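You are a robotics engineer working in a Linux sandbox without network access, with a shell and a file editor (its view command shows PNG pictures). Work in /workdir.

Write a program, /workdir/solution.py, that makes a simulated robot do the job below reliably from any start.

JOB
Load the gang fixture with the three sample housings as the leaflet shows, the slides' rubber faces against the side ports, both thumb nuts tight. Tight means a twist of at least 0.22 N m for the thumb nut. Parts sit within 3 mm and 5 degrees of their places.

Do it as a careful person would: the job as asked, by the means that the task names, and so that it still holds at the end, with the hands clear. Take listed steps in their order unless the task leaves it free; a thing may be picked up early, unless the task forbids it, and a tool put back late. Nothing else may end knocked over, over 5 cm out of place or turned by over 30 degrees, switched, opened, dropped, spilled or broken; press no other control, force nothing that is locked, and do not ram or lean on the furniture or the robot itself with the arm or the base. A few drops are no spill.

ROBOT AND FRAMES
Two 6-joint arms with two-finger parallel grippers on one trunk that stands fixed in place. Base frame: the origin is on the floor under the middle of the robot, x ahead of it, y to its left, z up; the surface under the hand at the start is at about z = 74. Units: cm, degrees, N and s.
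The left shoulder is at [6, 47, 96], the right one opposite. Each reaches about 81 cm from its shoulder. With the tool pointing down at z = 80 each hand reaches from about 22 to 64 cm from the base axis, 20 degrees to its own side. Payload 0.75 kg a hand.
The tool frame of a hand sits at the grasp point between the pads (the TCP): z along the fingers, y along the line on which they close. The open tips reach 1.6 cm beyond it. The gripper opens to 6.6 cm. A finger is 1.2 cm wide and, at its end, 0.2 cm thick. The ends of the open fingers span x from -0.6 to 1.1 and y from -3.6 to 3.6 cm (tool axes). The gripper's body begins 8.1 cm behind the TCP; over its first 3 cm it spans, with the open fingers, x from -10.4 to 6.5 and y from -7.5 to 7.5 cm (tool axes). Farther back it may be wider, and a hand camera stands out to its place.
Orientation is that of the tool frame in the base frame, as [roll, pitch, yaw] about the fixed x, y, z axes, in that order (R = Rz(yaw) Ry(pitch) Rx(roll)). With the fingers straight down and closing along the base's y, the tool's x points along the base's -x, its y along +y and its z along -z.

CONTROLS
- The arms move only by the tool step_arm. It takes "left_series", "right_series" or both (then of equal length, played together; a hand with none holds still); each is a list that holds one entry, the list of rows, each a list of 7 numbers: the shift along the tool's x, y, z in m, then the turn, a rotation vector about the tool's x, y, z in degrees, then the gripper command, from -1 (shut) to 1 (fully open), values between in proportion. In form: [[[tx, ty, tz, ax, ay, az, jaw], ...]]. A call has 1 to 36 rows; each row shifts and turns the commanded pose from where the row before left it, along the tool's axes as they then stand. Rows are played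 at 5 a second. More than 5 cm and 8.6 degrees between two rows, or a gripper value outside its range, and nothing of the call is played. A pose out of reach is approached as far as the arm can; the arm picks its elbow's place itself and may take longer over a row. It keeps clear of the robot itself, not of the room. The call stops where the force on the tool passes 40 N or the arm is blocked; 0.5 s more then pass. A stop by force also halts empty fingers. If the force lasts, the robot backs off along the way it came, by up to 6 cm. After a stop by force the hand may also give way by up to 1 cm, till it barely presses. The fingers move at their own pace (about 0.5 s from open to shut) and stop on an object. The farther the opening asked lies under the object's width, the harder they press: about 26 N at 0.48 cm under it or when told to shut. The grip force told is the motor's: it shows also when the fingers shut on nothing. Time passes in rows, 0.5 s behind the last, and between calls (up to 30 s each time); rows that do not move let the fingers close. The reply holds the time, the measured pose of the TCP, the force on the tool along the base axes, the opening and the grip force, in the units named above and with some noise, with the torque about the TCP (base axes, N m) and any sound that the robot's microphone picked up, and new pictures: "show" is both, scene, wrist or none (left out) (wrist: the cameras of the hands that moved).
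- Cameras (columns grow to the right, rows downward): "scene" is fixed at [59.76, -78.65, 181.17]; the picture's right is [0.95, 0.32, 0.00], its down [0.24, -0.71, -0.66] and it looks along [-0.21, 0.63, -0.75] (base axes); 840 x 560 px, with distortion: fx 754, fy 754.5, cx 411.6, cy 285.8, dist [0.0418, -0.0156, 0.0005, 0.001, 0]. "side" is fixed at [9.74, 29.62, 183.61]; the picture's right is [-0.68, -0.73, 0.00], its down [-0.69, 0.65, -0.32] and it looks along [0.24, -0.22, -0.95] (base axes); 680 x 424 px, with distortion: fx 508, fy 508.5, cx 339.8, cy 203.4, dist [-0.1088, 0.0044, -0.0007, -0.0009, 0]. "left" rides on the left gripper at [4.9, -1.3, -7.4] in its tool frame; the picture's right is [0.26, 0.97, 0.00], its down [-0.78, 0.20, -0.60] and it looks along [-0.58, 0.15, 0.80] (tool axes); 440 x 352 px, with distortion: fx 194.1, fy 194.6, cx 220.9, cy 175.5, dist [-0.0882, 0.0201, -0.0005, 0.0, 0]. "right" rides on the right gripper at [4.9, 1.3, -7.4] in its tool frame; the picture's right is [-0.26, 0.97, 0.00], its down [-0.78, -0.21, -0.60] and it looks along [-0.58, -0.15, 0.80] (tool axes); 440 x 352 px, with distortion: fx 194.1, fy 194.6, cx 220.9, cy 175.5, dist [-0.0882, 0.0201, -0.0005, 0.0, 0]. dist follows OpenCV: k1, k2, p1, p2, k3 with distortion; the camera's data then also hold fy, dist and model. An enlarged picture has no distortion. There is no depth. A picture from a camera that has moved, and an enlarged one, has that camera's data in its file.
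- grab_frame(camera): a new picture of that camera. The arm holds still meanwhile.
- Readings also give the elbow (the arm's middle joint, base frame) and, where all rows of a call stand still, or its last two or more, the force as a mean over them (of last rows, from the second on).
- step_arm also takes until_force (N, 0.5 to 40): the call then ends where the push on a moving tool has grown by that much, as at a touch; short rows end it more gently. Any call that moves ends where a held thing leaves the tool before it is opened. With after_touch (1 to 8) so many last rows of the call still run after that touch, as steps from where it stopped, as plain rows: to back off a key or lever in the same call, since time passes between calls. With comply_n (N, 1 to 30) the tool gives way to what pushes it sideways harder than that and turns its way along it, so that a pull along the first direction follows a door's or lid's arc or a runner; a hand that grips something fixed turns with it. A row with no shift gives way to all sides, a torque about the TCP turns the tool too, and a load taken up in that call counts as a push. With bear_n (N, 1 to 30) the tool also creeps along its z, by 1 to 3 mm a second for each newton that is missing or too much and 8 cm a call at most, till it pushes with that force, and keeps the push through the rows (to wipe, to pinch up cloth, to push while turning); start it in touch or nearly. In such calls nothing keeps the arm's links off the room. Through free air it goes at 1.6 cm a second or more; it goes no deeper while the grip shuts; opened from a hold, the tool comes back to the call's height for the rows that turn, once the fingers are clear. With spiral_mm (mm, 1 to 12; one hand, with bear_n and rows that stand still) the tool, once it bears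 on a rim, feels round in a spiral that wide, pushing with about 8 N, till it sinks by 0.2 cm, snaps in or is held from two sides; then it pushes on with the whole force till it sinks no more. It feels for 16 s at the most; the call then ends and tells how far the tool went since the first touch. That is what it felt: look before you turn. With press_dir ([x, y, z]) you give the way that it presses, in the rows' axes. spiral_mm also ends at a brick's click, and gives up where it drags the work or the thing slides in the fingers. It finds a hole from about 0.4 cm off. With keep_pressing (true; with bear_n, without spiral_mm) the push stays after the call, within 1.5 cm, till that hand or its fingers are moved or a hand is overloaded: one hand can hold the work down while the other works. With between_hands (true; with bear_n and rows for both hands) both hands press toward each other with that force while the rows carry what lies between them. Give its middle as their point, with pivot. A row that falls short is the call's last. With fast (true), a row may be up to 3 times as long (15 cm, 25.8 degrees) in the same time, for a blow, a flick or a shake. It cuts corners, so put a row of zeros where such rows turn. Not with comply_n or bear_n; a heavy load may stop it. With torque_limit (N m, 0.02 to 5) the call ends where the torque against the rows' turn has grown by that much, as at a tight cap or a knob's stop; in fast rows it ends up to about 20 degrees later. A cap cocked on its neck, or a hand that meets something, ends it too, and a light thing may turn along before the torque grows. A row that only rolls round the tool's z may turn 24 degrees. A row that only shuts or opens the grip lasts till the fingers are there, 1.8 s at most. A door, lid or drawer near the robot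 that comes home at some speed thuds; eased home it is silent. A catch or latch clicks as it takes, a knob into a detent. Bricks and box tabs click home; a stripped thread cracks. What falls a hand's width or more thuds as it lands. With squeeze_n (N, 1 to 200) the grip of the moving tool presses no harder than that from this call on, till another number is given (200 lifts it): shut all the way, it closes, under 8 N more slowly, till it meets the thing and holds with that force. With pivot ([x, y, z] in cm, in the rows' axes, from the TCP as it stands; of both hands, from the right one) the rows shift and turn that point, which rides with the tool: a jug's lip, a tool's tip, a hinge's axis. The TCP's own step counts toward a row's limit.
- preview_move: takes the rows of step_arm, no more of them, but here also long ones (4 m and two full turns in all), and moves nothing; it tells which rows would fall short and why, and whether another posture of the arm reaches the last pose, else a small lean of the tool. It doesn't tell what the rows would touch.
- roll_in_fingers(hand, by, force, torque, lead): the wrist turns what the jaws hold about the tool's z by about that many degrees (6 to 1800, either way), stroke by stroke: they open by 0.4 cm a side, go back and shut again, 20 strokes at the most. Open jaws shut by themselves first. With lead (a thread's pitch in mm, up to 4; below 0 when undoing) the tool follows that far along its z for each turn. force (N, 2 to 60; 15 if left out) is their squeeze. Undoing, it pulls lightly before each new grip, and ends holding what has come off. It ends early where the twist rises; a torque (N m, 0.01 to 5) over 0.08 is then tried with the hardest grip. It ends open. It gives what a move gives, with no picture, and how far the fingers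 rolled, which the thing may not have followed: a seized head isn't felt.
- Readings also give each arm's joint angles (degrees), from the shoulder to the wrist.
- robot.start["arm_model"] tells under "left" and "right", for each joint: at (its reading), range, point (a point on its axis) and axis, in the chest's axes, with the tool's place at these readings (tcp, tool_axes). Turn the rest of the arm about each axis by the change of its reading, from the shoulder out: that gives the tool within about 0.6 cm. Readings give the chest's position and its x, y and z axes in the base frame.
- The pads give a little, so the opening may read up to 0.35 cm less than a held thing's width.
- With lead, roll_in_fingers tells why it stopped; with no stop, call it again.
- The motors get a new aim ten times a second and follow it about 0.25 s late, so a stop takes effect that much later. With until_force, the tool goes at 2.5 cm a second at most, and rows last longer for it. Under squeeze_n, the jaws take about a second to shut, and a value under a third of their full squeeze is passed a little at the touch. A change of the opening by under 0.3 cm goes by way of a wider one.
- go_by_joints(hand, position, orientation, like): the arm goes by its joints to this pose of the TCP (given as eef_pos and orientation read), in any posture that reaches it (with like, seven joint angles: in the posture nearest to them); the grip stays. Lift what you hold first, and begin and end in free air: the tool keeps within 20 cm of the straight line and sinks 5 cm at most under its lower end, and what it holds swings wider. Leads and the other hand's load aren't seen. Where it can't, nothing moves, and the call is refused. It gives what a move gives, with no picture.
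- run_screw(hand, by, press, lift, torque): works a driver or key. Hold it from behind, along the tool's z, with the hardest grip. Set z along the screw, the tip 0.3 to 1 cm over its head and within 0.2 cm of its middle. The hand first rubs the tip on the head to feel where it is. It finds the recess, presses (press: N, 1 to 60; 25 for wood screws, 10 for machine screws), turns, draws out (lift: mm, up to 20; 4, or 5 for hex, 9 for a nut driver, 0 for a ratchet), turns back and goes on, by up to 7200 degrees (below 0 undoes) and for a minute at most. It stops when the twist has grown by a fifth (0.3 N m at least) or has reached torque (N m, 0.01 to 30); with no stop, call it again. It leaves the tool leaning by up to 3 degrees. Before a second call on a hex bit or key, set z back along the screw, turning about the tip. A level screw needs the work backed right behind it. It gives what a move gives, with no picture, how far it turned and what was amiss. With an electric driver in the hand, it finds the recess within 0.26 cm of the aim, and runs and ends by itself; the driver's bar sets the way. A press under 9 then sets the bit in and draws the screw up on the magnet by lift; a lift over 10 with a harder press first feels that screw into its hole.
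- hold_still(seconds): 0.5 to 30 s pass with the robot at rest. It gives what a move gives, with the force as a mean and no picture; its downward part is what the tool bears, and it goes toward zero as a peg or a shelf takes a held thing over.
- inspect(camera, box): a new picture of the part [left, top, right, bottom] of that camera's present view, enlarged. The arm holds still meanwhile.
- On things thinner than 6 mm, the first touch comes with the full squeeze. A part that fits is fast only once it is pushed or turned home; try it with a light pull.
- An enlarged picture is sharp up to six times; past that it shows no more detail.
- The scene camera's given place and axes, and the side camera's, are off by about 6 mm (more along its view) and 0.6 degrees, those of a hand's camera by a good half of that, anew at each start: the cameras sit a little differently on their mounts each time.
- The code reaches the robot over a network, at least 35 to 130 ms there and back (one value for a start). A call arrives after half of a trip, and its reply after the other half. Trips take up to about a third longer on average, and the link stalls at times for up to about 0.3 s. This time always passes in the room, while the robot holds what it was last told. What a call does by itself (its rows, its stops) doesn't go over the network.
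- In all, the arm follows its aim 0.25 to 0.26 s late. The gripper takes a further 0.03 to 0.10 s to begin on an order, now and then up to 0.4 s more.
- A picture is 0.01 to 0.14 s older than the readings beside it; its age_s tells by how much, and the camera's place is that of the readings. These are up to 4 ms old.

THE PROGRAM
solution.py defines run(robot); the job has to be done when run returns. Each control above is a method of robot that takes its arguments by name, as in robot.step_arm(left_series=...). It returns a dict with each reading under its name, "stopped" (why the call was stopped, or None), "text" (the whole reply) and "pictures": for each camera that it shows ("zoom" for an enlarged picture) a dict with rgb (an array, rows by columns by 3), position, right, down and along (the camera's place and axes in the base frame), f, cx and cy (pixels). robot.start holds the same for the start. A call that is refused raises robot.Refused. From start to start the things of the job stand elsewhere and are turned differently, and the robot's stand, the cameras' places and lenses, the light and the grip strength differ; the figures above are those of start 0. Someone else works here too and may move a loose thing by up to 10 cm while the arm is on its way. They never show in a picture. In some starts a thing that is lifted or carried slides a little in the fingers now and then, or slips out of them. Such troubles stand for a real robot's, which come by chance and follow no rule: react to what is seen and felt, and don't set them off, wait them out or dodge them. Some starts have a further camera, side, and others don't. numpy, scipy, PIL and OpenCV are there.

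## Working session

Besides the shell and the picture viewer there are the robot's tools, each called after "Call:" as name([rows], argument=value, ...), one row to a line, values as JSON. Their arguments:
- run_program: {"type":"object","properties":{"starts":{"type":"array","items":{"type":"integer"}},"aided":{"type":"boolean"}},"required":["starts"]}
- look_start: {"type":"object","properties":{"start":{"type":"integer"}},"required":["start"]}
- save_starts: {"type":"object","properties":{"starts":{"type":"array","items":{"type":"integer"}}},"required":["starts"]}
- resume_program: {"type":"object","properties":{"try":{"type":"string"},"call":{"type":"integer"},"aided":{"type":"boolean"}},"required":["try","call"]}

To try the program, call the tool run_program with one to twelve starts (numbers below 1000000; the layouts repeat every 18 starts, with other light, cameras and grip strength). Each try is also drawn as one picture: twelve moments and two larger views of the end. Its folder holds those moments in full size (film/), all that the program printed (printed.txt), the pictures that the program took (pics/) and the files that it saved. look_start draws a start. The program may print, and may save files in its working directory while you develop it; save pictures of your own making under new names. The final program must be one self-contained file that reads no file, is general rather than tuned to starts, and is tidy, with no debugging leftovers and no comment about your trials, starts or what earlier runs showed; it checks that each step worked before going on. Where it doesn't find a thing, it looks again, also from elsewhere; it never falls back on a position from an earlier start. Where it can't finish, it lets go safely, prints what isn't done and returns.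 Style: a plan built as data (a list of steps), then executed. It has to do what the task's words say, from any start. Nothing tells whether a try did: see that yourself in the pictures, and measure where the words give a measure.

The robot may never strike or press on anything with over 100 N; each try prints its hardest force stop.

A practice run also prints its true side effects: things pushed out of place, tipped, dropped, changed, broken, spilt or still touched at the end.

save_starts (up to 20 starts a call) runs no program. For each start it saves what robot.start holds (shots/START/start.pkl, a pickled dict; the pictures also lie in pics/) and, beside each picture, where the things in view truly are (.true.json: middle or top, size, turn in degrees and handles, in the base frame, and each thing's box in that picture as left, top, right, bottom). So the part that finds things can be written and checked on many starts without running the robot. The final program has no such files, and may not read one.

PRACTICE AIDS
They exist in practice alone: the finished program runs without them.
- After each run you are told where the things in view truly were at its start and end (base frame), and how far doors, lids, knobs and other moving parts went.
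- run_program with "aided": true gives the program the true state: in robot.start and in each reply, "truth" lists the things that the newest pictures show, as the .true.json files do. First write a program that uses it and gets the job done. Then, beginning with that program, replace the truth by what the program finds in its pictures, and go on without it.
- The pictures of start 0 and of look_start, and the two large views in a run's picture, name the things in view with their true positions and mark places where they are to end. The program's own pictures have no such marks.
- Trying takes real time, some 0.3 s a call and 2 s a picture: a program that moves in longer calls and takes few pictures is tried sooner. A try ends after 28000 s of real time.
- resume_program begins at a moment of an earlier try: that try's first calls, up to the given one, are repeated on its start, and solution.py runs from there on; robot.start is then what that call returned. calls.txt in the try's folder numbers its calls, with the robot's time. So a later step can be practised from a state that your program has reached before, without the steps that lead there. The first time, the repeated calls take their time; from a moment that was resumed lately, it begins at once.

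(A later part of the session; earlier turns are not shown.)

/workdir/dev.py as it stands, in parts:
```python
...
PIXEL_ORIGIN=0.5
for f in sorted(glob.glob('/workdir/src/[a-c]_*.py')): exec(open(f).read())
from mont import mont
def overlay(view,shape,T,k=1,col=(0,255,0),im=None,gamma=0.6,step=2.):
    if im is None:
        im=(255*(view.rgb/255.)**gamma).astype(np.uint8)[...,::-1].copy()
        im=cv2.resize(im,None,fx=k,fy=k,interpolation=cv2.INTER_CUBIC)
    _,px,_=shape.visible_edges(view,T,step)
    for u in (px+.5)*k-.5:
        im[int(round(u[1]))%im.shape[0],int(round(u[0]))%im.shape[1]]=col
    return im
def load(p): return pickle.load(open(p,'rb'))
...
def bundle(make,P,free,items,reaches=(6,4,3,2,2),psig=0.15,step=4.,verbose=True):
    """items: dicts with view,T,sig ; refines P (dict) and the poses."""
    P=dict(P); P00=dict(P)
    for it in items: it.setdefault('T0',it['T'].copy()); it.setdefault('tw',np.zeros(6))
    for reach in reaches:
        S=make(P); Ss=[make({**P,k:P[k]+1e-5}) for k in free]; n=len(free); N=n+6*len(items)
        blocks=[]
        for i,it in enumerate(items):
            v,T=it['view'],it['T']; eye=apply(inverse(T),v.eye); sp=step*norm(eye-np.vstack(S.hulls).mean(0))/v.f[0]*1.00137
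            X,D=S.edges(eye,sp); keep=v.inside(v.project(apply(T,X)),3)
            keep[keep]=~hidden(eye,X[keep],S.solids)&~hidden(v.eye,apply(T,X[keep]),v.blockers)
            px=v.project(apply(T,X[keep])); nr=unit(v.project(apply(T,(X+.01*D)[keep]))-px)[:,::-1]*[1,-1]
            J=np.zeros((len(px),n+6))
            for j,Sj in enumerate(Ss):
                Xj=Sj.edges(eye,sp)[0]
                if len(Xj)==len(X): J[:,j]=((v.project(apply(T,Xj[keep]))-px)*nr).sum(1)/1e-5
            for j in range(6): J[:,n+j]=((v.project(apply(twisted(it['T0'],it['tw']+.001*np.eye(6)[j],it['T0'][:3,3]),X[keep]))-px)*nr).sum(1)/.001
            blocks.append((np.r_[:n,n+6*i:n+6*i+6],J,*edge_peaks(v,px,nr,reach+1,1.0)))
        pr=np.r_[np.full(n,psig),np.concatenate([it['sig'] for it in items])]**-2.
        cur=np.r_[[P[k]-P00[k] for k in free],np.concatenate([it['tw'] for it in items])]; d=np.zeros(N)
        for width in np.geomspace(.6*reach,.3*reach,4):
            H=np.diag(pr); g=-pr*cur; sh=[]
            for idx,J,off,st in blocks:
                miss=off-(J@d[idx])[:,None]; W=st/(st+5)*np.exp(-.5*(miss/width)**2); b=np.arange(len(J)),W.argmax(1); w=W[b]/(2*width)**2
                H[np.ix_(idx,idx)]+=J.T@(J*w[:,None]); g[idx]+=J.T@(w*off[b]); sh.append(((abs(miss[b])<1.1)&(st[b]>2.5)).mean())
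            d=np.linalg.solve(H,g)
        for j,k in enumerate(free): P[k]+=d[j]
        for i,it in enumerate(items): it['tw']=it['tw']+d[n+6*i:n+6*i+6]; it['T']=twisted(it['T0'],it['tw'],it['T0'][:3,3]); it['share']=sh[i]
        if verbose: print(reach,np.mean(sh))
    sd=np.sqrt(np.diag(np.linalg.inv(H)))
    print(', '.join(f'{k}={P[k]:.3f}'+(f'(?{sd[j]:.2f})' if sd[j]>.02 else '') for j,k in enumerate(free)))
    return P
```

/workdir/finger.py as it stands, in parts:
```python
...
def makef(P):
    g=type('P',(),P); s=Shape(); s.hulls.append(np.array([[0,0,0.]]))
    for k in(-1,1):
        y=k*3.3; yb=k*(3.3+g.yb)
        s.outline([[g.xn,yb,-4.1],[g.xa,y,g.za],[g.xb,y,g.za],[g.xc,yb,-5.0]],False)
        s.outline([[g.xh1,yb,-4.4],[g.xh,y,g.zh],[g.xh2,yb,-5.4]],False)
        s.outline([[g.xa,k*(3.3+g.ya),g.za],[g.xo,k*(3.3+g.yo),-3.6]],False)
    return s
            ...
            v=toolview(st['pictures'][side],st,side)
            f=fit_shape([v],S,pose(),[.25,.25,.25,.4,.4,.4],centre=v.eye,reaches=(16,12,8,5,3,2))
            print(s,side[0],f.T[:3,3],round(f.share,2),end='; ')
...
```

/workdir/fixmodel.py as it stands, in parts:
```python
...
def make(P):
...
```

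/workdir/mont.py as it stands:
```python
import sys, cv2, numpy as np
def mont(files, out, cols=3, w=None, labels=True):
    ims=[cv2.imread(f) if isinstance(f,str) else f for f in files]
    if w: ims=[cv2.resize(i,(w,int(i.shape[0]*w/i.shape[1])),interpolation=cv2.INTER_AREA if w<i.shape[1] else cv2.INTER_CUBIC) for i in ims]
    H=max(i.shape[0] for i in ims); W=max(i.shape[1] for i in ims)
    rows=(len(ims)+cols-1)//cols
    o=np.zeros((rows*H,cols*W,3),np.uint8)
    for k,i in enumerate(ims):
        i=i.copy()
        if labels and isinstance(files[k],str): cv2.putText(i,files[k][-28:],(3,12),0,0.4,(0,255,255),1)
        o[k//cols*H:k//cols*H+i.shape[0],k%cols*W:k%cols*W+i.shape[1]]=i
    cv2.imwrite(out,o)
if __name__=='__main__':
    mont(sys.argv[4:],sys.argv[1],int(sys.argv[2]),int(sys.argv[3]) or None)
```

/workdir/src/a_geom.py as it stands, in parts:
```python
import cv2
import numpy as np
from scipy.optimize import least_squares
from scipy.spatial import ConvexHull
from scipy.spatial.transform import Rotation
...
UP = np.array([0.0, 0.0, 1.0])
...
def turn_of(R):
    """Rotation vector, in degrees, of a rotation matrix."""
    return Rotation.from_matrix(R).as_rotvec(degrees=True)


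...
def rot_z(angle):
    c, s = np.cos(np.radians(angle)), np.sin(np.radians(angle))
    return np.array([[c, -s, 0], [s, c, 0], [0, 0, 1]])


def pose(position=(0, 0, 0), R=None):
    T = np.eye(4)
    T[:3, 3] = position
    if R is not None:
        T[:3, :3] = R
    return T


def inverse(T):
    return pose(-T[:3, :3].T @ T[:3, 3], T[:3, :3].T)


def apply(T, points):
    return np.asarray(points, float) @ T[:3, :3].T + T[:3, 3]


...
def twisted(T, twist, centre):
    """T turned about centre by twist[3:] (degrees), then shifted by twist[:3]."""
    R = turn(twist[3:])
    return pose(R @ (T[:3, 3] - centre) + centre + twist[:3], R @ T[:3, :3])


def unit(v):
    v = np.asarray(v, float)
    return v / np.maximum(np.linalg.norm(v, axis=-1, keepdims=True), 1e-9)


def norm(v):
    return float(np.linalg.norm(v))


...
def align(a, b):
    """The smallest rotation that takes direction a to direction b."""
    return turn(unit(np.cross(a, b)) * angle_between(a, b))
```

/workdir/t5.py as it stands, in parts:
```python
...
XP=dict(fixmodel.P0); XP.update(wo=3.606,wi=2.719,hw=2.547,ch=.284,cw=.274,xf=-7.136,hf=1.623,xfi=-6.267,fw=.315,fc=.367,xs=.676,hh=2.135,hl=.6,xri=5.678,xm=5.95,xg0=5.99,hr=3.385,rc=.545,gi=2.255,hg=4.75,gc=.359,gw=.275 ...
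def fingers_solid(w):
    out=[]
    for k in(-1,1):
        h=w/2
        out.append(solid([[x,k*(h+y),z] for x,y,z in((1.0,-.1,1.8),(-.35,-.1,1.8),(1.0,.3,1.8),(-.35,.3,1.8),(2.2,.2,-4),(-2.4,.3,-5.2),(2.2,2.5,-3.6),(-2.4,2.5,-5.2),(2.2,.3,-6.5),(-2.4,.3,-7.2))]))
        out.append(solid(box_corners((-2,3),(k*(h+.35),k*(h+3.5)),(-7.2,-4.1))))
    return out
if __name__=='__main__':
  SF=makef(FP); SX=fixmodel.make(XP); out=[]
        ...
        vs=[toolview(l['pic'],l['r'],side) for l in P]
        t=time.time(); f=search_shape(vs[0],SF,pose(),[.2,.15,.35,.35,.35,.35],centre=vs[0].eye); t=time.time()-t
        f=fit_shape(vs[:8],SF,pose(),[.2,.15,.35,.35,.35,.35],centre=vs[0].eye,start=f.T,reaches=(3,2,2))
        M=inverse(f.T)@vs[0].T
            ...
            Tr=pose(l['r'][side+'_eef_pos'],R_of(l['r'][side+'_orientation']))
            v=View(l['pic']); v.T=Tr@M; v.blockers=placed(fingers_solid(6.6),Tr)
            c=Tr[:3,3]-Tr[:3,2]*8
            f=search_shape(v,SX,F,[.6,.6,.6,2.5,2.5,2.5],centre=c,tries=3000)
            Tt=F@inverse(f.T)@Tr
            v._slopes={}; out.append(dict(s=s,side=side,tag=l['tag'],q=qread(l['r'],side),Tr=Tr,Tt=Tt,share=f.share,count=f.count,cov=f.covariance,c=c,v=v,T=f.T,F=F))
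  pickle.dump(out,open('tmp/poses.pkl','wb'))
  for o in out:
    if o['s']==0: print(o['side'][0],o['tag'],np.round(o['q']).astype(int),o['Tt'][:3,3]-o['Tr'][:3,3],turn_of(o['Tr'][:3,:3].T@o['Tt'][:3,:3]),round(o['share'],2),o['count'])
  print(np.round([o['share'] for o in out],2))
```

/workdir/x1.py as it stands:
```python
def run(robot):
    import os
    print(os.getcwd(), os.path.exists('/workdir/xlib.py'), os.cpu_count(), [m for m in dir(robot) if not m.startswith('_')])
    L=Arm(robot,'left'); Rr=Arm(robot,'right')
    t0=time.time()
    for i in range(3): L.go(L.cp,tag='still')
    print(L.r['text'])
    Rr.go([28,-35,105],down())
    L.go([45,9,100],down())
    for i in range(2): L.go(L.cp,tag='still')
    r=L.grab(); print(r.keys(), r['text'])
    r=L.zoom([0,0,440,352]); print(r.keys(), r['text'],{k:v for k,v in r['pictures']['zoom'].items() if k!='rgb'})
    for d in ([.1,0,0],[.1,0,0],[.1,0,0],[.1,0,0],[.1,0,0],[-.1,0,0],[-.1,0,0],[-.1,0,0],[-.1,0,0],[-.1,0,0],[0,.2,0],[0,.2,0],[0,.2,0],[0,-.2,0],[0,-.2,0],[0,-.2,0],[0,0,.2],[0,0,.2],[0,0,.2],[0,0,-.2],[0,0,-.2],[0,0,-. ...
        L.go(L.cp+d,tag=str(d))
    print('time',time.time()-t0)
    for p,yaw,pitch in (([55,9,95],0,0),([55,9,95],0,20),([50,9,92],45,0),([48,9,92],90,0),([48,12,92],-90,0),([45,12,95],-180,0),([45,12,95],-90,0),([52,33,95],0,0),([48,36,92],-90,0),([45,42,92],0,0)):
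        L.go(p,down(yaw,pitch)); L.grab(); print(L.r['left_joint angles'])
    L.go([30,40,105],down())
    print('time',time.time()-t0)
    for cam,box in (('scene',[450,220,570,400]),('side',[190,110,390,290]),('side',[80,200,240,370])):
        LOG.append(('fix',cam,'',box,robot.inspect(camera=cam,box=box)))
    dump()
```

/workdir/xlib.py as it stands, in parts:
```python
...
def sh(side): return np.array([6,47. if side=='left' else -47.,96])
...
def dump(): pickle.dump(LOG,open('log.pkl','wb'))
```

```bash
cd /workdir
cat > src/b_fit.py <<'E'


# ---------------------------------------------------------------- bodies, pictures and model fitting

def box_corners(x, y, z):
    return np.array([[a, b, c] for a in x for b in y for c in z], float)


class Bulk:
    """A set of convex bodies, each given by its bounding planes and a sphere around it."""

    SIDES = 16

    def __init__(self, hulls=()):
        self.planes = np.zeros((len(hulls), self.SIDES, 4))
        self.middles, self.radii = np.zeros((len(hulls), 3)), np.zeros(len(hulls))
        for k, corners in enumerate(hulls):
            planes = np.unique(ConvexHull(corners).equations.round(4), axis=0)
            self.planes[k] = np.resize(planes, (self.SIDES, 4))
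            self.middles[k] = (corners.min(0) + corners.max(0)) / 2
            self.radii[k] = np.linalg.norm(corners - self.middles[k], axis=1).max()

    @staticmethod
    def of(planes, middles, radii):
        bulk = Bulk()
        bulk.planes, bulk.middles, bulk.radii = planes, middles, radii
        return bulk

    def at(self, T):
        return Bulk.of(self.planes @ inverse(T), apply(T, self.middles), self.radii)

    def __add__(self, other):
        return Bulk.of(np.vstack([self.planes, other.planes]), np.vstack([self.middles, other.middles]),
                       np.r_[self.radii, other.radii])

    def hides(self, eye, points, skin=0.02):
        """Which points lie behind one of the bodies as seen from the eye."""
        rays, towards = points - eye, self.middles - eye
        along = np.clip(unit(rays) @ towards.T, 0, np.linalg.norm(rays, axis=1, keepdims=True))
        point, body = np.nonzero((towards ** 2).sum(1) - along ** 2 < self.radii ** 2)
        start = (self.planes @ np.r_[eye, 1] + skin)[body]
        rate = (self.planes[body, :, :3] @ rays[point, :, None])[..., 0] + 1e-12
        at = -start / rate
        through = np.where(rate < 0, at, 0).max(1, initial=0) < np.where(rate > 0, at, 1).min(1, initial=1)
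        return np.bincount(point[through], minlength=len(points)) > 0

    def gaps(self, points, limit):
        """Each point's distance from the bodies, at most limit; negative inside."""
        low, high = points.min(0) - limit, points.max(0) + limit
        near = np.nonzero(np.linalg.norm(self.middles - np.clip(self.middles, low, high), axis=1) < self.radii)[0]
        middles = self.middles[near]
        apart = (points ** 2).sum(1)[:, None] - 2 * points @ middles.T + (middles ** 2).sum(1)
        point, body = np.nonzero(apart < (self.radii[near] + limit) ** 2)
        planes = self.planes[near[body]]
        gaps = np.full(len(points), float(limit))
        np.minimum.at(gaps, point, ((planes[..., :3] @ points[point, :, None])[..., 0] + planes[..., 3]).max(1))
        return gaps


class View:
    """A picture with its camera; T is the camera's pose (x right, y down, z along)."""

    def __init__(self, picture):
        u, _, vt = np.linalg.svd(np.array([picture["right"], picture["down"], picture["along"]], float).T)
        self.T = pose(picture["position"], u @ vt)
        self.rgb = np.asarray(picture["rgb"])
        self.size = np.array(self.rgb.shape[1::-1])
        self.f = np.array([picture["f"], picture.get("fy", picture["f"])], float)
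        self.centre = np.array([picture["cx"], picture["cy"]], float) - PIXEL_ORIGIN
        self.dist = np.array(picture.get("dist", [0] * 5), float)
        self.blockers = Bulk()
        self.blurred = {}

    @property
    def eye(self):
        return self.T[:3, 3]

    def project(self, points):
        c = (np.asarray(points, float) - self.eye) @ self.T[:3, :3]
        depth = np.maximum(c[..., 2], 1e-3)
        x, y = c[..., 0] / depth, c[..., 1] / depth
        k1, k2, p1, p2, k3 = self.dist
        r = np.minimum(x * x + y * y, 3.0)
        g = 1 + r * (k1 + r * (k2 + r * k3))
        flat = np.stack([x * g + 2 * p1 * x * y + p2 * (r + 2 * x * x),
                         y * g + p1 * (r + 2 * y * y) + 2 * p2 * x * y], -1)
        return flat * self.f + self.centre

    def inside(self, pixels, margin=0):
        return ((pixels >= margin) & (pixels <= self.size - 1 - margin)).all(-1)

    def rays(self, pixels):
        pixels = np.asarray(pixels, float)
        flat = ((pixels - self.centre) / self.f).reshape(-1, 1, 2)
        flat = cv2.undistortPoints(flat, np.eye(3), self.dist).reshape(pixels.shape)
        return unit(np.concatenate([flat, np.ones_like(flat[..., :1])], -1) @ self.T[:3, :3].T)

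    def on_level(self, pixels, z):
        rays = self.rays(pixels)
        return self.eye + rays * (z - self.eye[2]) / np.minimum(rays[..., 2:], -1e-3)

    def sees(self, points, margin=3):
        points = np.atleast_2d(points)
        seen = self.inside(self.project(points), margin)
        seen[seen] = ~self.blockers.hides(self.eye, points[seen])
        return seen

    def pixel_size(self, point):
        return max(float((point - self.eye) @ self.T[:3, 2]), 4.0) / self.f[0]

    def edge_peaks(self, pixels, normals, reach, scale, count=5):
        """Offsets along the normals at which the picture has edges, and how clear these are (0 to 1)."""
        if scale not in self.blurred:
            image = cv2.GaussianBlur(np.log(self.rgb.astype(np.float32) + 18), (0, 0), 0.8 * scale)
            thin = image[::scale, ::scale][::3]
            noise = np.percentile(np.sqrt(((thin[:, 2:] - thin[:, :-2]) ** 2).mean(-1)), 45)
            self.blurred[scale] = image, max(float(noise), 0.004 * np.sqrt(scale))
        image, noise = self.blurred[scale]
        steps = np.arange(-reach - 2, reach + 3)
        at = pixels[:, None] + scale * steps[:, None] * normals[:, None]
        along = scale * normals[:, None, ::-1] * [1.5, -1.5]
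        profile = sum(sample(image, at + k * along) for k in (-1, 0, 1)) / 3
        size = np.sqrt(((profile[:, 2:] - profile[:, :-2]) ** 2).mean(-1)) / noise
        left, mid, right = size[:, :-2], size[:, 1:-1], size[:, 2:]
        peak = (mid >= left) & (mid > right) & (mid > 1.8)
        offsets = steps[2:-2] + np.where(peak, 0.5 * (left - right) / np.minimum(left - 2 * mid + right, -1e-6), 0)
        merits = np.where(peak, mid / (mid + 5), 0)
        best = np.argsort(-merits, 1)[:, :count]
        return np.take_along_axis(offsets, best, 1), np.take_along_axis(merits, best, 1)


def sample(image, pixels):
    pixels = np.asarray(pixels, np.float32)
    grid = pixels.reshape(len(pixels), -1, 2)
    values = cv2.remap(image, grid, None, cv2.INTER_LINEAR, borderMode=cv2.BORDER_REPLICATE)
    return values.reshape(pixels.shape[:-1] + image.shape[2:])


class Shape:
    """Edges and bulk of a rigid thing in its own frame."""

    def __init__(self):
        self.lines, self.rings, self.cones, self.hulls = [], [], [], []

    @cached_property
    def bulk(self):
        return Bulk(self.hulls)

    @cached_property
    def corners(self):
        return np.vstack(self.hulls or [np.reshape(self.lines, (-1, 3))])

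    @cached_property
    def middle(self):
        return (self.corners.min(0) + self.corners.max(0)) / 2

    def body(self, corners):
        self.hulls.append(np.asarray(corners, float))
        return self

    def outline(self, corners, closed=True):
        corners = np.asarray(corners, float)
        self.lines += list(zip(corners, np.roll(corners, -1, 0)))[:len(corners) - (not closed)]
        return self

    def prism(self, face, sweep, edges=True):
        face = np.asarray(face, float)
        if edges:
            self.outline(face).outline(face + sweep)
            self.lines += list(zip(face, face + sweep))
        return self.body(np.vstack([face, face + sweep]))

    def box(self, x, y, z, edges=True):
        face = [[x[0], y[0], z[0]], [x[1], y[0], z[0]], [x[1], y[1], z[0]], [x[0], y[1], z[0]]]
        return self.prism(face, UP * (z[1] - z[0]), edges)

    def ring(self, centre, radius, axis=UP):
        self.rings.append((np.asarray(centre, float), radius, align(UP, axis)))
        return self

    def lathe(self, origin, profile, axis=UP, rings=None):
        """A turned body; profile lists (radius, height) from one end on, rings those that show as edges."""
        origin, axis, R = np.asarray(origin, float), np.asarray(axis, float), align(UP, axis)
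        around = circle(14) @ R.T
        for k in range(len(profile)) if rings is None else rings:
            self.ring(origin + axis * profile[k][1], profile[k][0], axis)
        for (r0, h0), (r1, h1) in zip(profile, profile[1:]):
            if h1 - h0 > 1e-3:
                self.cones.append((origin + axis * h0, r0, r1, h1 - h0, R))
                self.body(np.vstack([origin + axis * h0 + r0 * around, origin + axis * h1 + r1 * around]))
        return self

    def edges(self, eye, spacing):
        """Points on the edges and outlines, with their tangents."""
        lines = list(self.lines)
        for base, r0, r1, height, R in self.cones:
            e = R.T @ (eye - base)
            reach = (r0 + (r1 - r0) * e[2] / height) / max(np.hypot(e[0], e[1]), 1e-6)
            for side in (-1, 1) if abs(reach) < 0.97 else ():
                a = np.arctan2(e[1], e[0]) + side * np.arccos(reach)
                out = R @ [np.cos(a), np.sin(a), 0]
                lines.append((base + r0 * out, base + r1 * out + R[:, 2] * height))
        lines = np.reshape(lines, (-1, 2, 3))
        spans = lines[:, 1] - lines[:, 0]
        counts = (np.linalg.norm(spans, axis=1) / spacing + 0.2).astype(int)
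        line = np.repeat(np.arange(len(lines)), counts)
        shares = (np.arange(len(line)) - (np.cumsum(counts) - counts)[line] + 0.5) / counts[line]
        points, tangents = [lines[line, 0] + spans[line] * shares[:, None]], [unit(spans)[line]]
        for centre, radius, R in self.rings:
            around = circle(max(10, int(2 * np.pi * radius / spacing)))
            points.append(centre + radius * around @ R.T)
            tangents.append(np.cross(UP, around) @ R.T)
        return np.vstack(points), np.vstack(tangents)

    def visible_edges(self, view, T, step):
        """Edge points (own frame) that the view shows about step pixels apart, their pixels and normals."""
        eye = apply(inverse(T), view.eye)
        points, tangents = self.edges(eye, step * view.pixel_size(apply(T, self.middle)))
        keep = view.sees(apply(T, points))
        keep[keep] = ~self.bulk.hides(eye, points[keep])
        points, tangents = points[keep], tangents[keep]
        pixels = view.project(apply(T, points))
        along = unit(view.project(apply(T, points + 0.01 * tangents)) - pixels)
        return points, pixels, along[:, ::-1] * [1, -1]


class Fit:
    """A shape's fitted pose, the information that the pictures gave on it, and the share of edges found."""

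    def __init__(self, T, centre, information, share, count):
        self.T, self.centre, self.information, self.share, self.count = T, centre, information, share, count


def edge_rows(view, shape, T, centre, step):
    """A shape's visible edge pixels, their normals, and how a twist about centre moves them along these."""
    points, pixels, normals = shape.visible_edges(view, T, step)
    points = apply(T, points)
    slopes = ((view.project(points + 0.01 * np.eye(3)[:, None]) - pixels) * normals).sum(-1).T / 0.01
    return pixels, normals, np.hstack([slopes, np.radians(np.cross(points - centre, slopes))])


def settle(J, offsets, merits, prior, bias, starts, widths):
    """From each start, pull the model's edges onto the nearest edges found; gives the best outcome."""
    squares = (J[:, :, None] * J[:, None]).reshape(len(J), 36)
    steps = starts
    for width in widths:
        miss = offsets.T[:, None].astype(np.float32) - (steps @ J.T).astype(np.float32)
        pulls = (merits.T[:, None].astype(np.float32) * np.exp(-0.5 * (miss / float(width)) ** 2)) ** 2 + 1e-12
        total = pulls.sum(0)
        weights, aims = np.sqrt(total), (pulls * miss).sum(0) / total + steps @ J.T
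        quality = weights.sum(1) / 4 - 0.5 * ((steps + bias) @ prior * (steps + bias)).sum(1)
        keep = np.argsort(-quality)[:max(4, int(0.7 * len(steps)))]
        weights, aims = weights[keep] / (2 * width) ** 2, aims[keep]
        information = (weights @ squares).reshape(-1, 6, 6)
        steps = np.linalg.solve(information + prior, ((weights * aims) @ J - prior @ bias)[..., None])[..., 0]
    return steps[0], information[0]


def fit_shape(views, shape, T0, spread, centre=None, start=None, tries=60):
    """Move a shape from T0 till its edges lie on those of the pictures.

    spread gives the expected errors of T0 as a twist about centre: six deviations or a covariance.
    """
    centre = apply(T0, shape.middle) if centre is None else centre
    spread = np.asarray(spread, float)
    prior = np.diag(spread ** -2.0) if spread.ndim == 1 else np.linalg.inv(spread)
    T, doubt = (T0, np.linalg.inv(prior)) if start is None else (start, np.linalg.inv(prior) / 25)
    random, failed = np.random.default_rng(0), Fit(T0, centre, np.zeros((6, 6)), 0.0, 0)
    J = np.vstack([edge_rows(view, shape, T, centre, 8)[2] for view in views])
    if len(J) < 4:
        return failed
    scale = 2 ** int(np.clip(np.log2(np.sqrt((J @ doubt * J).sum(1).mean()) / 2.5 + 1e-6), 0, 3))
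    stages = [(scale, 12)] + [(scale >> k, 7) for k in range(1, 4) if scale >> k] + [(1, 5), (1, 2)]
    for number, (scale, reach) in enumerate(stages):
        bias = twist_between(T0, T, centre)
        rows = [(view, *edge_rows(view, shape, T, centre + bias[:3], 4 * scale)) for view in views]
        rows = [(J / scale, *view.edge_peaks(pixels, normals, reach, scale, min(reach, 5)))
                for view, pixels, normals, J in rows if len(J)]
        if not rows:
            return failed
        J, offsets, merits = (np.vstack(part) for part in zip(*rows))
        starts, widths = np.zeros((1, 6)), (1.0, 0.8, 0.7, 0.6, 0.6)
        if reach > 2:
            if number:
                doubt = np.linalg.inv(prior + J.T @ J / len(J) * (6 / reach) ** 2)
            starts = np.vstack([starts, random.normal(size=(tries, 6)) @ np.linalg.cholesky(doubt).T])
            widths = np.geomspace(0.25 * reach, 0.8, 9)
        few = slice(None, None, 1 + len(J) // 450 if reach > 2 else 1)
        step, information = settle(J[few], offsets[few], merits[few], prior, bias, starts, widths)
        T = twisted(T, step, centre + bias[:3])
    on_edge = ((np.abs(offsets - (J @ step)[:, None]) < 1.1) & (merits > 0.33)).any(1)
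    return Fit(T, centre, information, float(on_edge.mean()), int(on_edge.sum()))
E
python3 - <<'E'
s=open('/workdir/src/a_geom.py').read()
s=s.replace("import cv2\n","from functools import cached_property\n\nimport cv2\n").replace("from scipy.optimize import least_squares\n","")
s=s.replace("def unit(v):",'''def twist_between(A, B, centre):
    """The twist about centre that takes pose A to pose B."""
    D = B @ inverse(A)
    return np.r_[apply(D, centre) - centre, turn_of(D[:3, :3])]


def circle(count):
    a = np.linspace(0, 2 * np.pi, count, endpoint=False)
    return np.stack([np.cos(a), np.sin(a), 0 * a], 1)


def unit(v):''')
s=s.replace("return Rotation.from_matrix(R).as_rotvec(degrees=True)","return np.degrees(cv2.Rodrigues(np.ascontiguousarray(R, float))[0].ravel())")
open('/workdir/src/a_geom.py','w').write(s)
s=open('/workdir/dev.py').read()
s="import os\nos.environ['OMP_NUM_THREADS']=os.environ['OPENBLAS_NUM_THREADS']='1'\nfrom scipy.optimize import least_squares\n"+s
s=s.replace("exec(open(f).read())","exec(compile(open(f).read(),f,'exec'))")
s=s.replace("keep[keep]=~hidden(eye,X[keep],S.solids)&~hidden(v.eye,apply(T,X[keep]),v.blockers)","keep[keep]=~S.bulk.hides(eye,X[keep])&~v.blockers.hides(v.eye,apply(T,X[keep]))")
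s=s.replace("sp=step*norm(eye-np.vstack(S.hulls).mean(0))/v.f[0]*1.00137","sp=step*v.pixel_size(apply(T,S.middle))*1.00137")
s=s.replace("*edge_peaks(v,px,nr,reach+1,1.0)))","*v.edge_peaks(px,nr,reach+1,1))); v.blurred={}\n            if not len(px): blocks.pop()").replace("W=st/(st+5)*np.exp","W=st*np.exp").replace("(st[b]>2.5)","(st[b]>.33)")
open('/workdir/dev.py','w').write(s)
s=open('/workdir/finger.py').read()
s=s.replace("; s.hulls.append(np.array([[0,0,0.]]))","")
open('/workdir/finger.py','w').write(s)
s=open('/workdir/t5.py').read()
s=s.replace("out.append(solid(","out.append(np.array(").replace("    return out\n","    return Bulk(out)\n").replace("placed(fingers_solid(6.6),Tr)","fingers_solid(6.6).at(Tr)").replace("search_shape(vs[0],","fit_shape([vs[0]],").replace("search_shape(v,","fit_shape([v],").replace(",tries=3000","").replace(",reaches=(3,2,2)","").replace("v._slopes={}","v.blurred={}").replace("cov=f.covariance","cov=np.linalg.inv(f.information+np.eye(6)*.1)").replace("if o['s']==0: print","if o['s']==-1: print")
s=s.replace("[.6,.6,.6,2.5,2.5,2.5]","[1,1,1,2.5,2.5,2.5]")
open('/workdir/t5.py','w').write(s)
E
time python3 t5.py; sed -i 's/for s in (6,7)/for s in (0,1,6,7)/' t6.py; python3 t6.py
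```

```text
0 left mount [ 5.17 -1.25 -7.37] [-0.26  0.39 -0.29] 0.62 0.18 22
0 right mount [ 5.25  1.42 -7.61] [ 0.7  -0.03  0.09] 0.63 0.11 22
1 left mount [ 4.96 -0.76 -7.24] [-0.21  0.28  0.24] 0.81 0.13 22
1 right mount [ 4.65  1.03 -7.24] [0.53 0.26 0.12] 0.72 0.14 22
6 left mount [ 4.35 -1.18 -7.02] [-0.41  0.17 -0.29] 0.6 0.13 22
6 right mount [ 5.    1.38 -7.13] [0.21 0.08 0.31] 0.54 0.13 22
7 left mount [ 5.   -1.17 -7.15] [-0.79 -0.05 -0.3 ] 0.63 0.1 22
7 right mount [ 4.75  1.12 -7.66] [ 0.26  0.41 -0.22] 0.54 0.12 22
[0.78 0.78 0.78 0.69 0.72 0.76 0.75 0.77 0.78 0.81 0.78 0.77 0.76 0.74 0.73 0.74 0.76 0.72 0.74 0.73 0.7  0.78 0.72 0.72 0.77 0.72 0.71 0.69 0.73 0.74 0.72 0.7  0.7
 0.69 0.72 0.68 0.71 0.7  0.69 0.69 0.69 0.73 0.67 0.69 0.63 0.65 0.68 0.66 0.62 0.63 0.72 0.65 0.66 0.68 0.58 0.56 0.6  0.67 0.61 0.64 0.65 0.65 0.6  0.63 0.61 0.6
 0.79 0.78 0.71 0.8  0.77 0.79 0.73 0.8  0.79 0.83 0.77 0.77 0.77 0.75 0.74 0.74 0.8  0.76 0.76 0.75 0.82 0.77 0.51 0.74 0.71 0.73 0.59 0.53 0.71 0.69 0.73 0.67 0.7
 0.71 0.72 0.77 0.64 0.71 0.73 0.69 0.73 0.55 0.55 0.58 0.76 0.36 0.75 0.4  0.41 0.44 0.73 0.6  0.64 0.72 0.71 0.7  0.7  0.58 0.37 0.7  0.55 0.46 0.73 0.73 0.74 0.39
 0.72 0.72 0.73 0.72 0.75 0.75 0.71 0.73 0.8  0.8  0.73 0.72 0.73 0.8  0.8  0.73 0.77 0.75 0.73 0.8  0.76 0.76 0.74 0.75 0.45 0.49 0.43 0.71 0.45 0.71 0.76 0.69 0.73
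 0.72 0.73 0.73 0.47 0.46 0.73 0.72 0.72 0.71 0.72 0.33]
chi 0.9688209722282931
0 F [46.89 11.02 74.28] 0.10211232413028463
  l off [ 0.13 -0.37 -1.01 -0.53  0.24 -2.05] comp [-0.    0.    0.31  0.35 -0.48 -1.07] mount [ 0.07 -0.05 -0.05 -0.28 -0.03 -0.06]
      res [0.15 0.12 0.06 0.19 0.21 0.07 0.04 0.04 0.05]
  r off [ 0.18  0.02 -0.43 -0.29  0.53 -0.65] comp [ 0.   -0.01  0.08 -0.11 -0.57 -0.34] mount [-0.04  0.08 -0.16  0.37  0.12 -0.05]
      res [0.12 0.07 0.06 0.17 0.14 0.1  0.03 0.04 0.05]
chi 1.0770145234698774
1 F [56.81  1.03 74.11] 0.12106005979229928
  l off [-0.29  0.53  1.02  1.08  0.93  0.58] comp [-0.   -0.02 -0.33  0.49  0.34  0.1 ] mount [ 0.12 -0.12 -0.12 -0.33 -0.15  0.06]
      res [0.14 0.09 0.09 0.18 0.26 0.11 0.04 0.05 0.08]
  r off [-0.1  -0.37  0.11  0.49 -0.48 -0.81] comp [ 0.   -0.01  0.16  0.41 -0.26 -1.  ] mount [-0.03  0.09 -0.02  0.7   0.08 -0.06]
      res [0.08 0.08 0.05 0.15 0.15 0.09 0.03 0.07 0.04]
chi 1.227349219707773
6 F [46.15 21.44 74.03] 0.8939709761235927
  l off [ 1.08 -0.01 -0.64 -1.04  3.32  0.94] comp [-0.   -0.02  0.21  0.04  0.08  0.26] mount [-0.02 -0.08  0.06 -0.45  0.34  0.06]
      res [0.18 0.14 0.09 0.24 0.38 0.16 0.04 0.06 0.03]
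  r off [ 2.8  -0.35  0.9  -5.59 -1.88  0.69] comp [-0.    0.03 -0.07  0.1   0.09 -0.16] mount [-0.13 -0.03  0.1   0.06  0.17  0.04]
      res [0.12 0.06 0.03 0.14 0.24 0.13 0.03 0.03 0.06]
chi 0.9211313292794698
7 F [56.49  0.59 74.11] -0.02013823658819343
  l off [ 0.29  1.18 -0.52 -1.38  1.48 -0.96] comp [ 0.   -0.05 -0.01 -0.68 -0.51 -0.29] mount [ 0.1  -0.1  -0.12 -0.61 -0.13 -0.  ]
      res [0.1  0.11 0.07 0.15 0.26 0.13 0.08 0.04 0.06]
  r off [ 0.81  0.37 -0.6  -3.22  2.49  2.71] comp [-0.    0.    0.07  0.34 -0.46  0.68] mount [ 0.05  0.11 -0.17  0.37  0.17  0.07]
      res [0.05 0.04 0.06 0.09 0.16 0.07 0.04 0.02 0.04]
[ 0.    7.79  4.14 -0.01  0.27 -0.  ] [0.   1.94 0.15 0.12 0.11 0.03]
real	1m2.594s
user	0m55.437s
sys	0m1.701s
```

```bash
cd /workdir
cat > housing.py <<'E'
from dev import *
H0=dict(xp=0.,yp=0.,zp=9.3,rp=1.4,ri=1.1,zp0=7.5,yt=0.,zt=7.4,x1=1.6,r1=1.0,x2=3.4,r2=1.8,x3=6.9,r3=2.0,x4=7.4,r4=1.55)
def makeh(P):
    g=type('P',(),P); s=Shape()
    s.lathe([g.xp,g.yp,0],[(g.rp,g.zp0),(g.rp,g.zp)],rings=(1,)).ring([g.xp,g.yp,g.zp],g.ri)
    s.lathe([0,g.yt,g.zt],[(g.r1,g.x1),(g.r2,g.x2),(g.r2,g.x3),(g.r3,g.x3),(g.r3,g.x4)],axis=[1,0,0],rings=(3,4)).ring([g.x4,g.yt,g.zt],g.r4,[1,0,0])
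    s.box((-7,-1.6),(-1.3,1.3),(0,9),edges=False).box((-6,6),(-2.4,2.4),(0,4),edges=False).box((-6,1.5),(-1.9,1.9),(0,6.3),edges=False)
    return s
def hitems():
    items=[]
    for s in (0,6,1,7):
        for l in load(f'runs/004_start{s}/log.pkl'):
            if l['kind']=='fix' and l['tag']=='housing':
                t=[t for t in l['truth'] if t['centre']==l['X']][0]
                items.append(dict(view=View(l['pic']),T=pose([*l['X'][:2],74],rot_z(t['yaw']+180)),s=s,cam=l['cam']))
    return items
def shiftsearch(v,S,T,reach):
    _,px,nr=S.visible_edges(v,T,5); im=cv2.GaussianBlur(np.log(v.rgb.astype(np.float32)+18).mean(-1),(0,0),2.5)
    gx,gy=cv2.Sobel(im,5,1,0),cv2.Sobel(im,5,0,1); st=np.arange(-reach,reach+1,3.); sh=np.stack(np.meshgrid(st,st),-1).reshape(-1,2)
    at=px[:,None]+sh; g=abs(sample(gx,at)*nr[:,:1]+sample(gy,at)*nr[:,1:]); sc=(g/(g+.15)).mean(0); d=sh[sc.argmax()]
    p=v.project(apply(T,S.middle)); return twisted(T,np.r_[0,0,0,turn_of(align(v.rays(p),v.rays(p+d)))],v.eye)
if __name__=='__main__':
    S=makeh(H0); items=hitems()
    for it in items:
        v=it['view']; T=shiftsearch(v,S,it['T'],100); f=fit_shape([v],S,T,[.3,.3,.3,.4,.4,.6]); it['T']=f.T; it['sig']=[.5,.5,.5,.4,.4,.6]; v.blurred={}; print(round(f.share,2),end=' ')
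    P=bundle(makeh,H0,[k for k in H0 if k not in('x4','zp0','x1','yt','zt')],items,reaches=(12,10,8,6,4,3,2),psig=.3)
    print([round(it['share'],2) for it in items]); pickle.dump((P,items),open('tmp/h1.pkl','wb'))
    S=makeh(P); mont([overlay(it['view'],S,it['T'],gamma=1.3,col=(0,0,255),step=1.5) for it in items[:6]],'tmp/a.png',3,640)
E
python3 housing.py
```

```text
0.49 0.58 0.34 0.53 0.48 0.49 0.63 0.61 0.44 0.38 0.44 0.4 0.52 0.51 0.43 0.45 0.49 0.52 0.58 0.53 0.51 0.4 0.43 0.56 12 0.45236479411388836
10 0.49145020197100564
8 0.5244147698933289
6 0.5342985073268843
4 0.5546207905380358
3 0.5692064876617098
2 0.5733131942785493
xp=0.127, yp=-0.021, zp=9.180, rp=1.431, ri=1.120, r1=1.024, x2=3.513, r2=1.802, x3=6.930, r3=1.940, r4=1.930
[np.float64(0.56), np.float64(0.61), np.float64(0.43), np.float64(0.78), np.float64(0.74), np.float64(0.43), np.float64(0.66), np.float64(0.65), np.float64(0.48), np.float64(0.72), np.float64(0.41), np.float64(0.51), np.float64(0.63), np.float64(0.71), np.float64(0.45), np.float64(0.43), np.float64(0.46), np.float64(0.56), np.float64(0.73), np.float64(0.71), np.float64(0.66), np.float64(0.43), np.float64(0.45), np.float64(0.57)]
```

View /workdir/tmp/a.png

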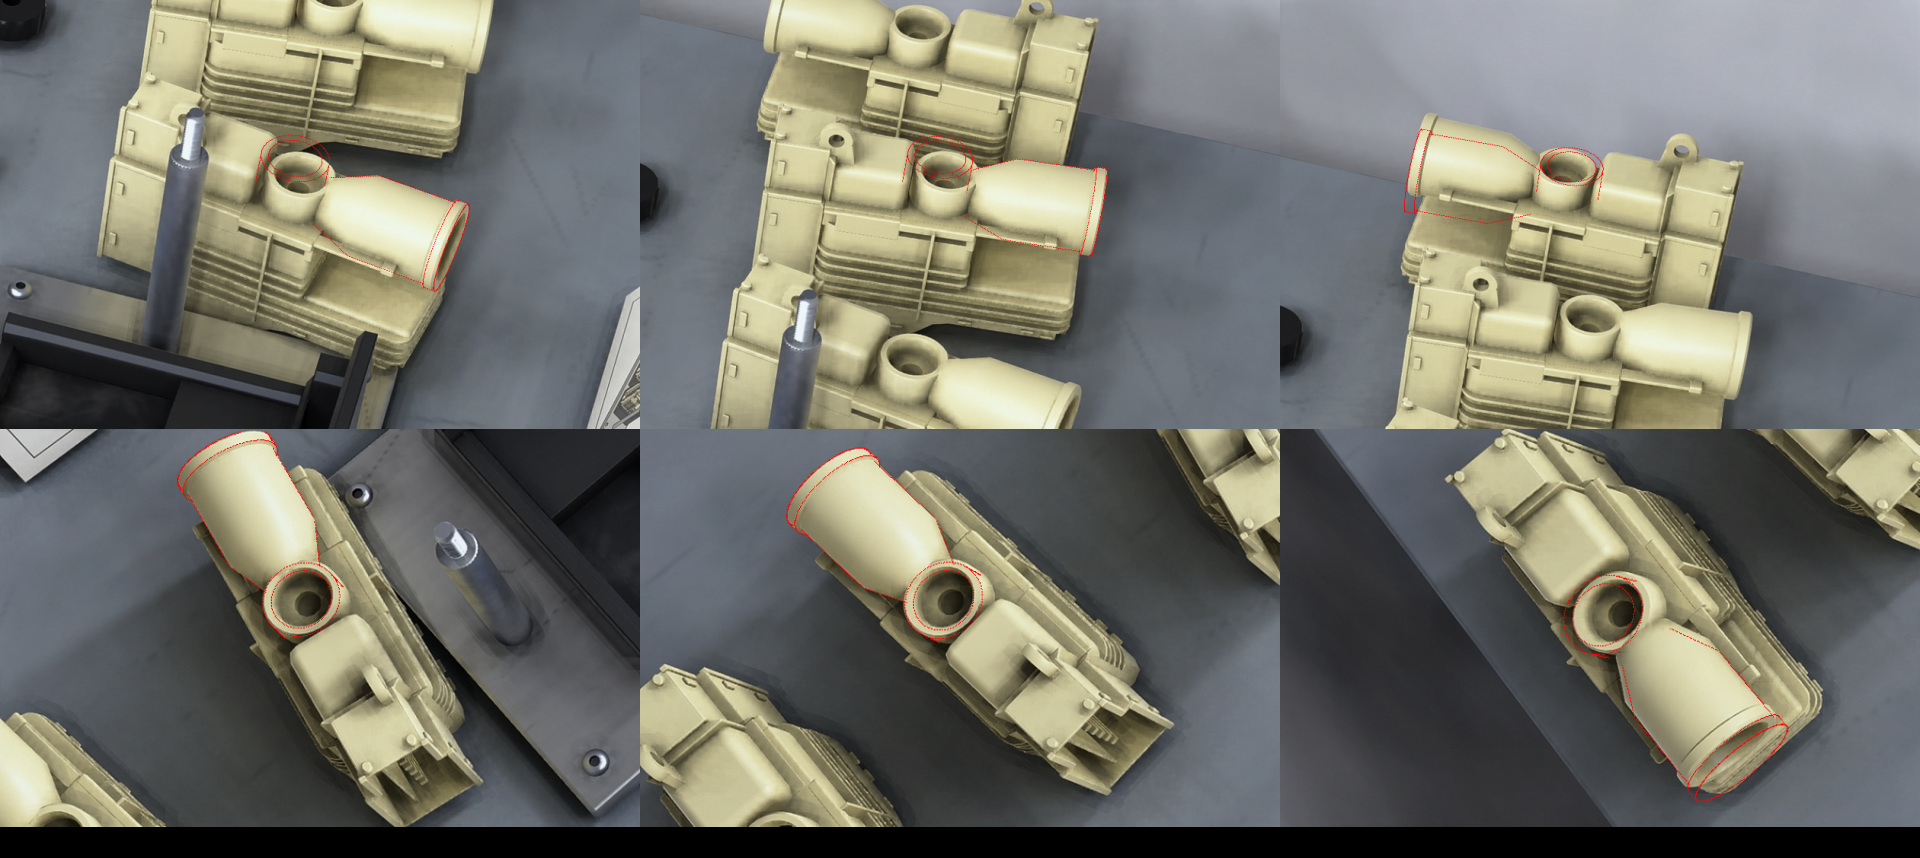

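```bash
cd /workdir; cat > t8.py <<'E'
from housing import *
from t5 import XP
import fixmodel
SX=fixmodel.make(XP); TF={0:(46.88,11.0),1:(56.82,1.0),6:(46.1,21.5),7:(56.47,.57)}
corr={}
for s in TF:
    for l in load(f'runs/004_start{s}/log.pkl'):
        if l['kind']=='fix' and l['tag']=='fixture':
            v=View(l['pic']); F=pose([*TF[s],74]); T=shiftsearch(v,SX,F,45); f=fit_shape([v],SX,F,[.5,.5,.5,.4,.4,.4],centre=v.eye,start=T)
            corr[s,l['cam']]=F@inverse(f.T); print(s,l['cam'],round(f.share,2),twist_between(F,f.T,v.eye))
items=hitems()
for it in items: it['view'].T=corr[it['s'],it['cam']]@it['view'].T
pickle.dump((corr,items),open('tmp/h2.pkl','wb'))
def rect(it,o,ex,ey,xr,yr,k=50):
    xs=np.arange(xr[0],xr[1],1/k); ys=np.arange(yr[1],yr[0],-1/k)
    X=np.array(o)+xs[None,:,None]*np.array(ex)+ys[:,None,None]*np.array(ey)
    im=sample(it['view'].rgb,it['view'].project(apply(it['T'],X)))[...,::-1].copy(); im=(255*(im/255.)**1.3).astype(np.uint8)
    for x in range(xr[0]+1,xr[1]):
        cv2.putText(im,str(x),(int((x-xr[0])*k)-5,12),0,.4,(0,0,255),1)
        for y in range(yr[0]+1,yr[1]): cv2.circle(im,(int((x-xr[0])*k),int((yr[1]-y)*k)),1,(0,0,255),-1); cv2.putText(im,str(y),(0,int((yr[1]-y)*k)+4),0,.4,(0,0,255),1)
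    return im
if __name__=='__main__':
    mont([rect(items[i],[0,0,0],[1,0,0],[0,0,1],(-9,9),(-3,12)) for i in (1,2)]+[rect(items[i],[0,0,9],[1,0,0],[0,1,0],(-9,9),(-5,5)) for i in (4,5)],'tmp/a.png',2)
E
python3 t8.py
```

```text
0 scene 0.82 [-0.18 -0.32 -0.53  0.06  0.91 -0.14]
0 side 0.78 [ 0.29 -0.61  0.2   0.45  0.03 -0.12]
1 scene 0.85 [ 0.86 -0.25 -0.43  0.32 -0.21  0.59]
1 side 0.68 [ 0.08  0.08  0.19 -0.38  0.28  0.05]
6 scene 0.83 [ 0.75 -0.18 -0.1   0.78 -0.43 -0.14]
6 side 0.8 [ 0.94 -0.33 -0.16  0.09 -0.04  0.48]
7 scene 0.79 [ 0.43  0.24  0.42 -0.92  0.14 -0.71]
7 side 0.54 [ 0.84  0.19  0.13  0.06 -0.11  0.14]
```

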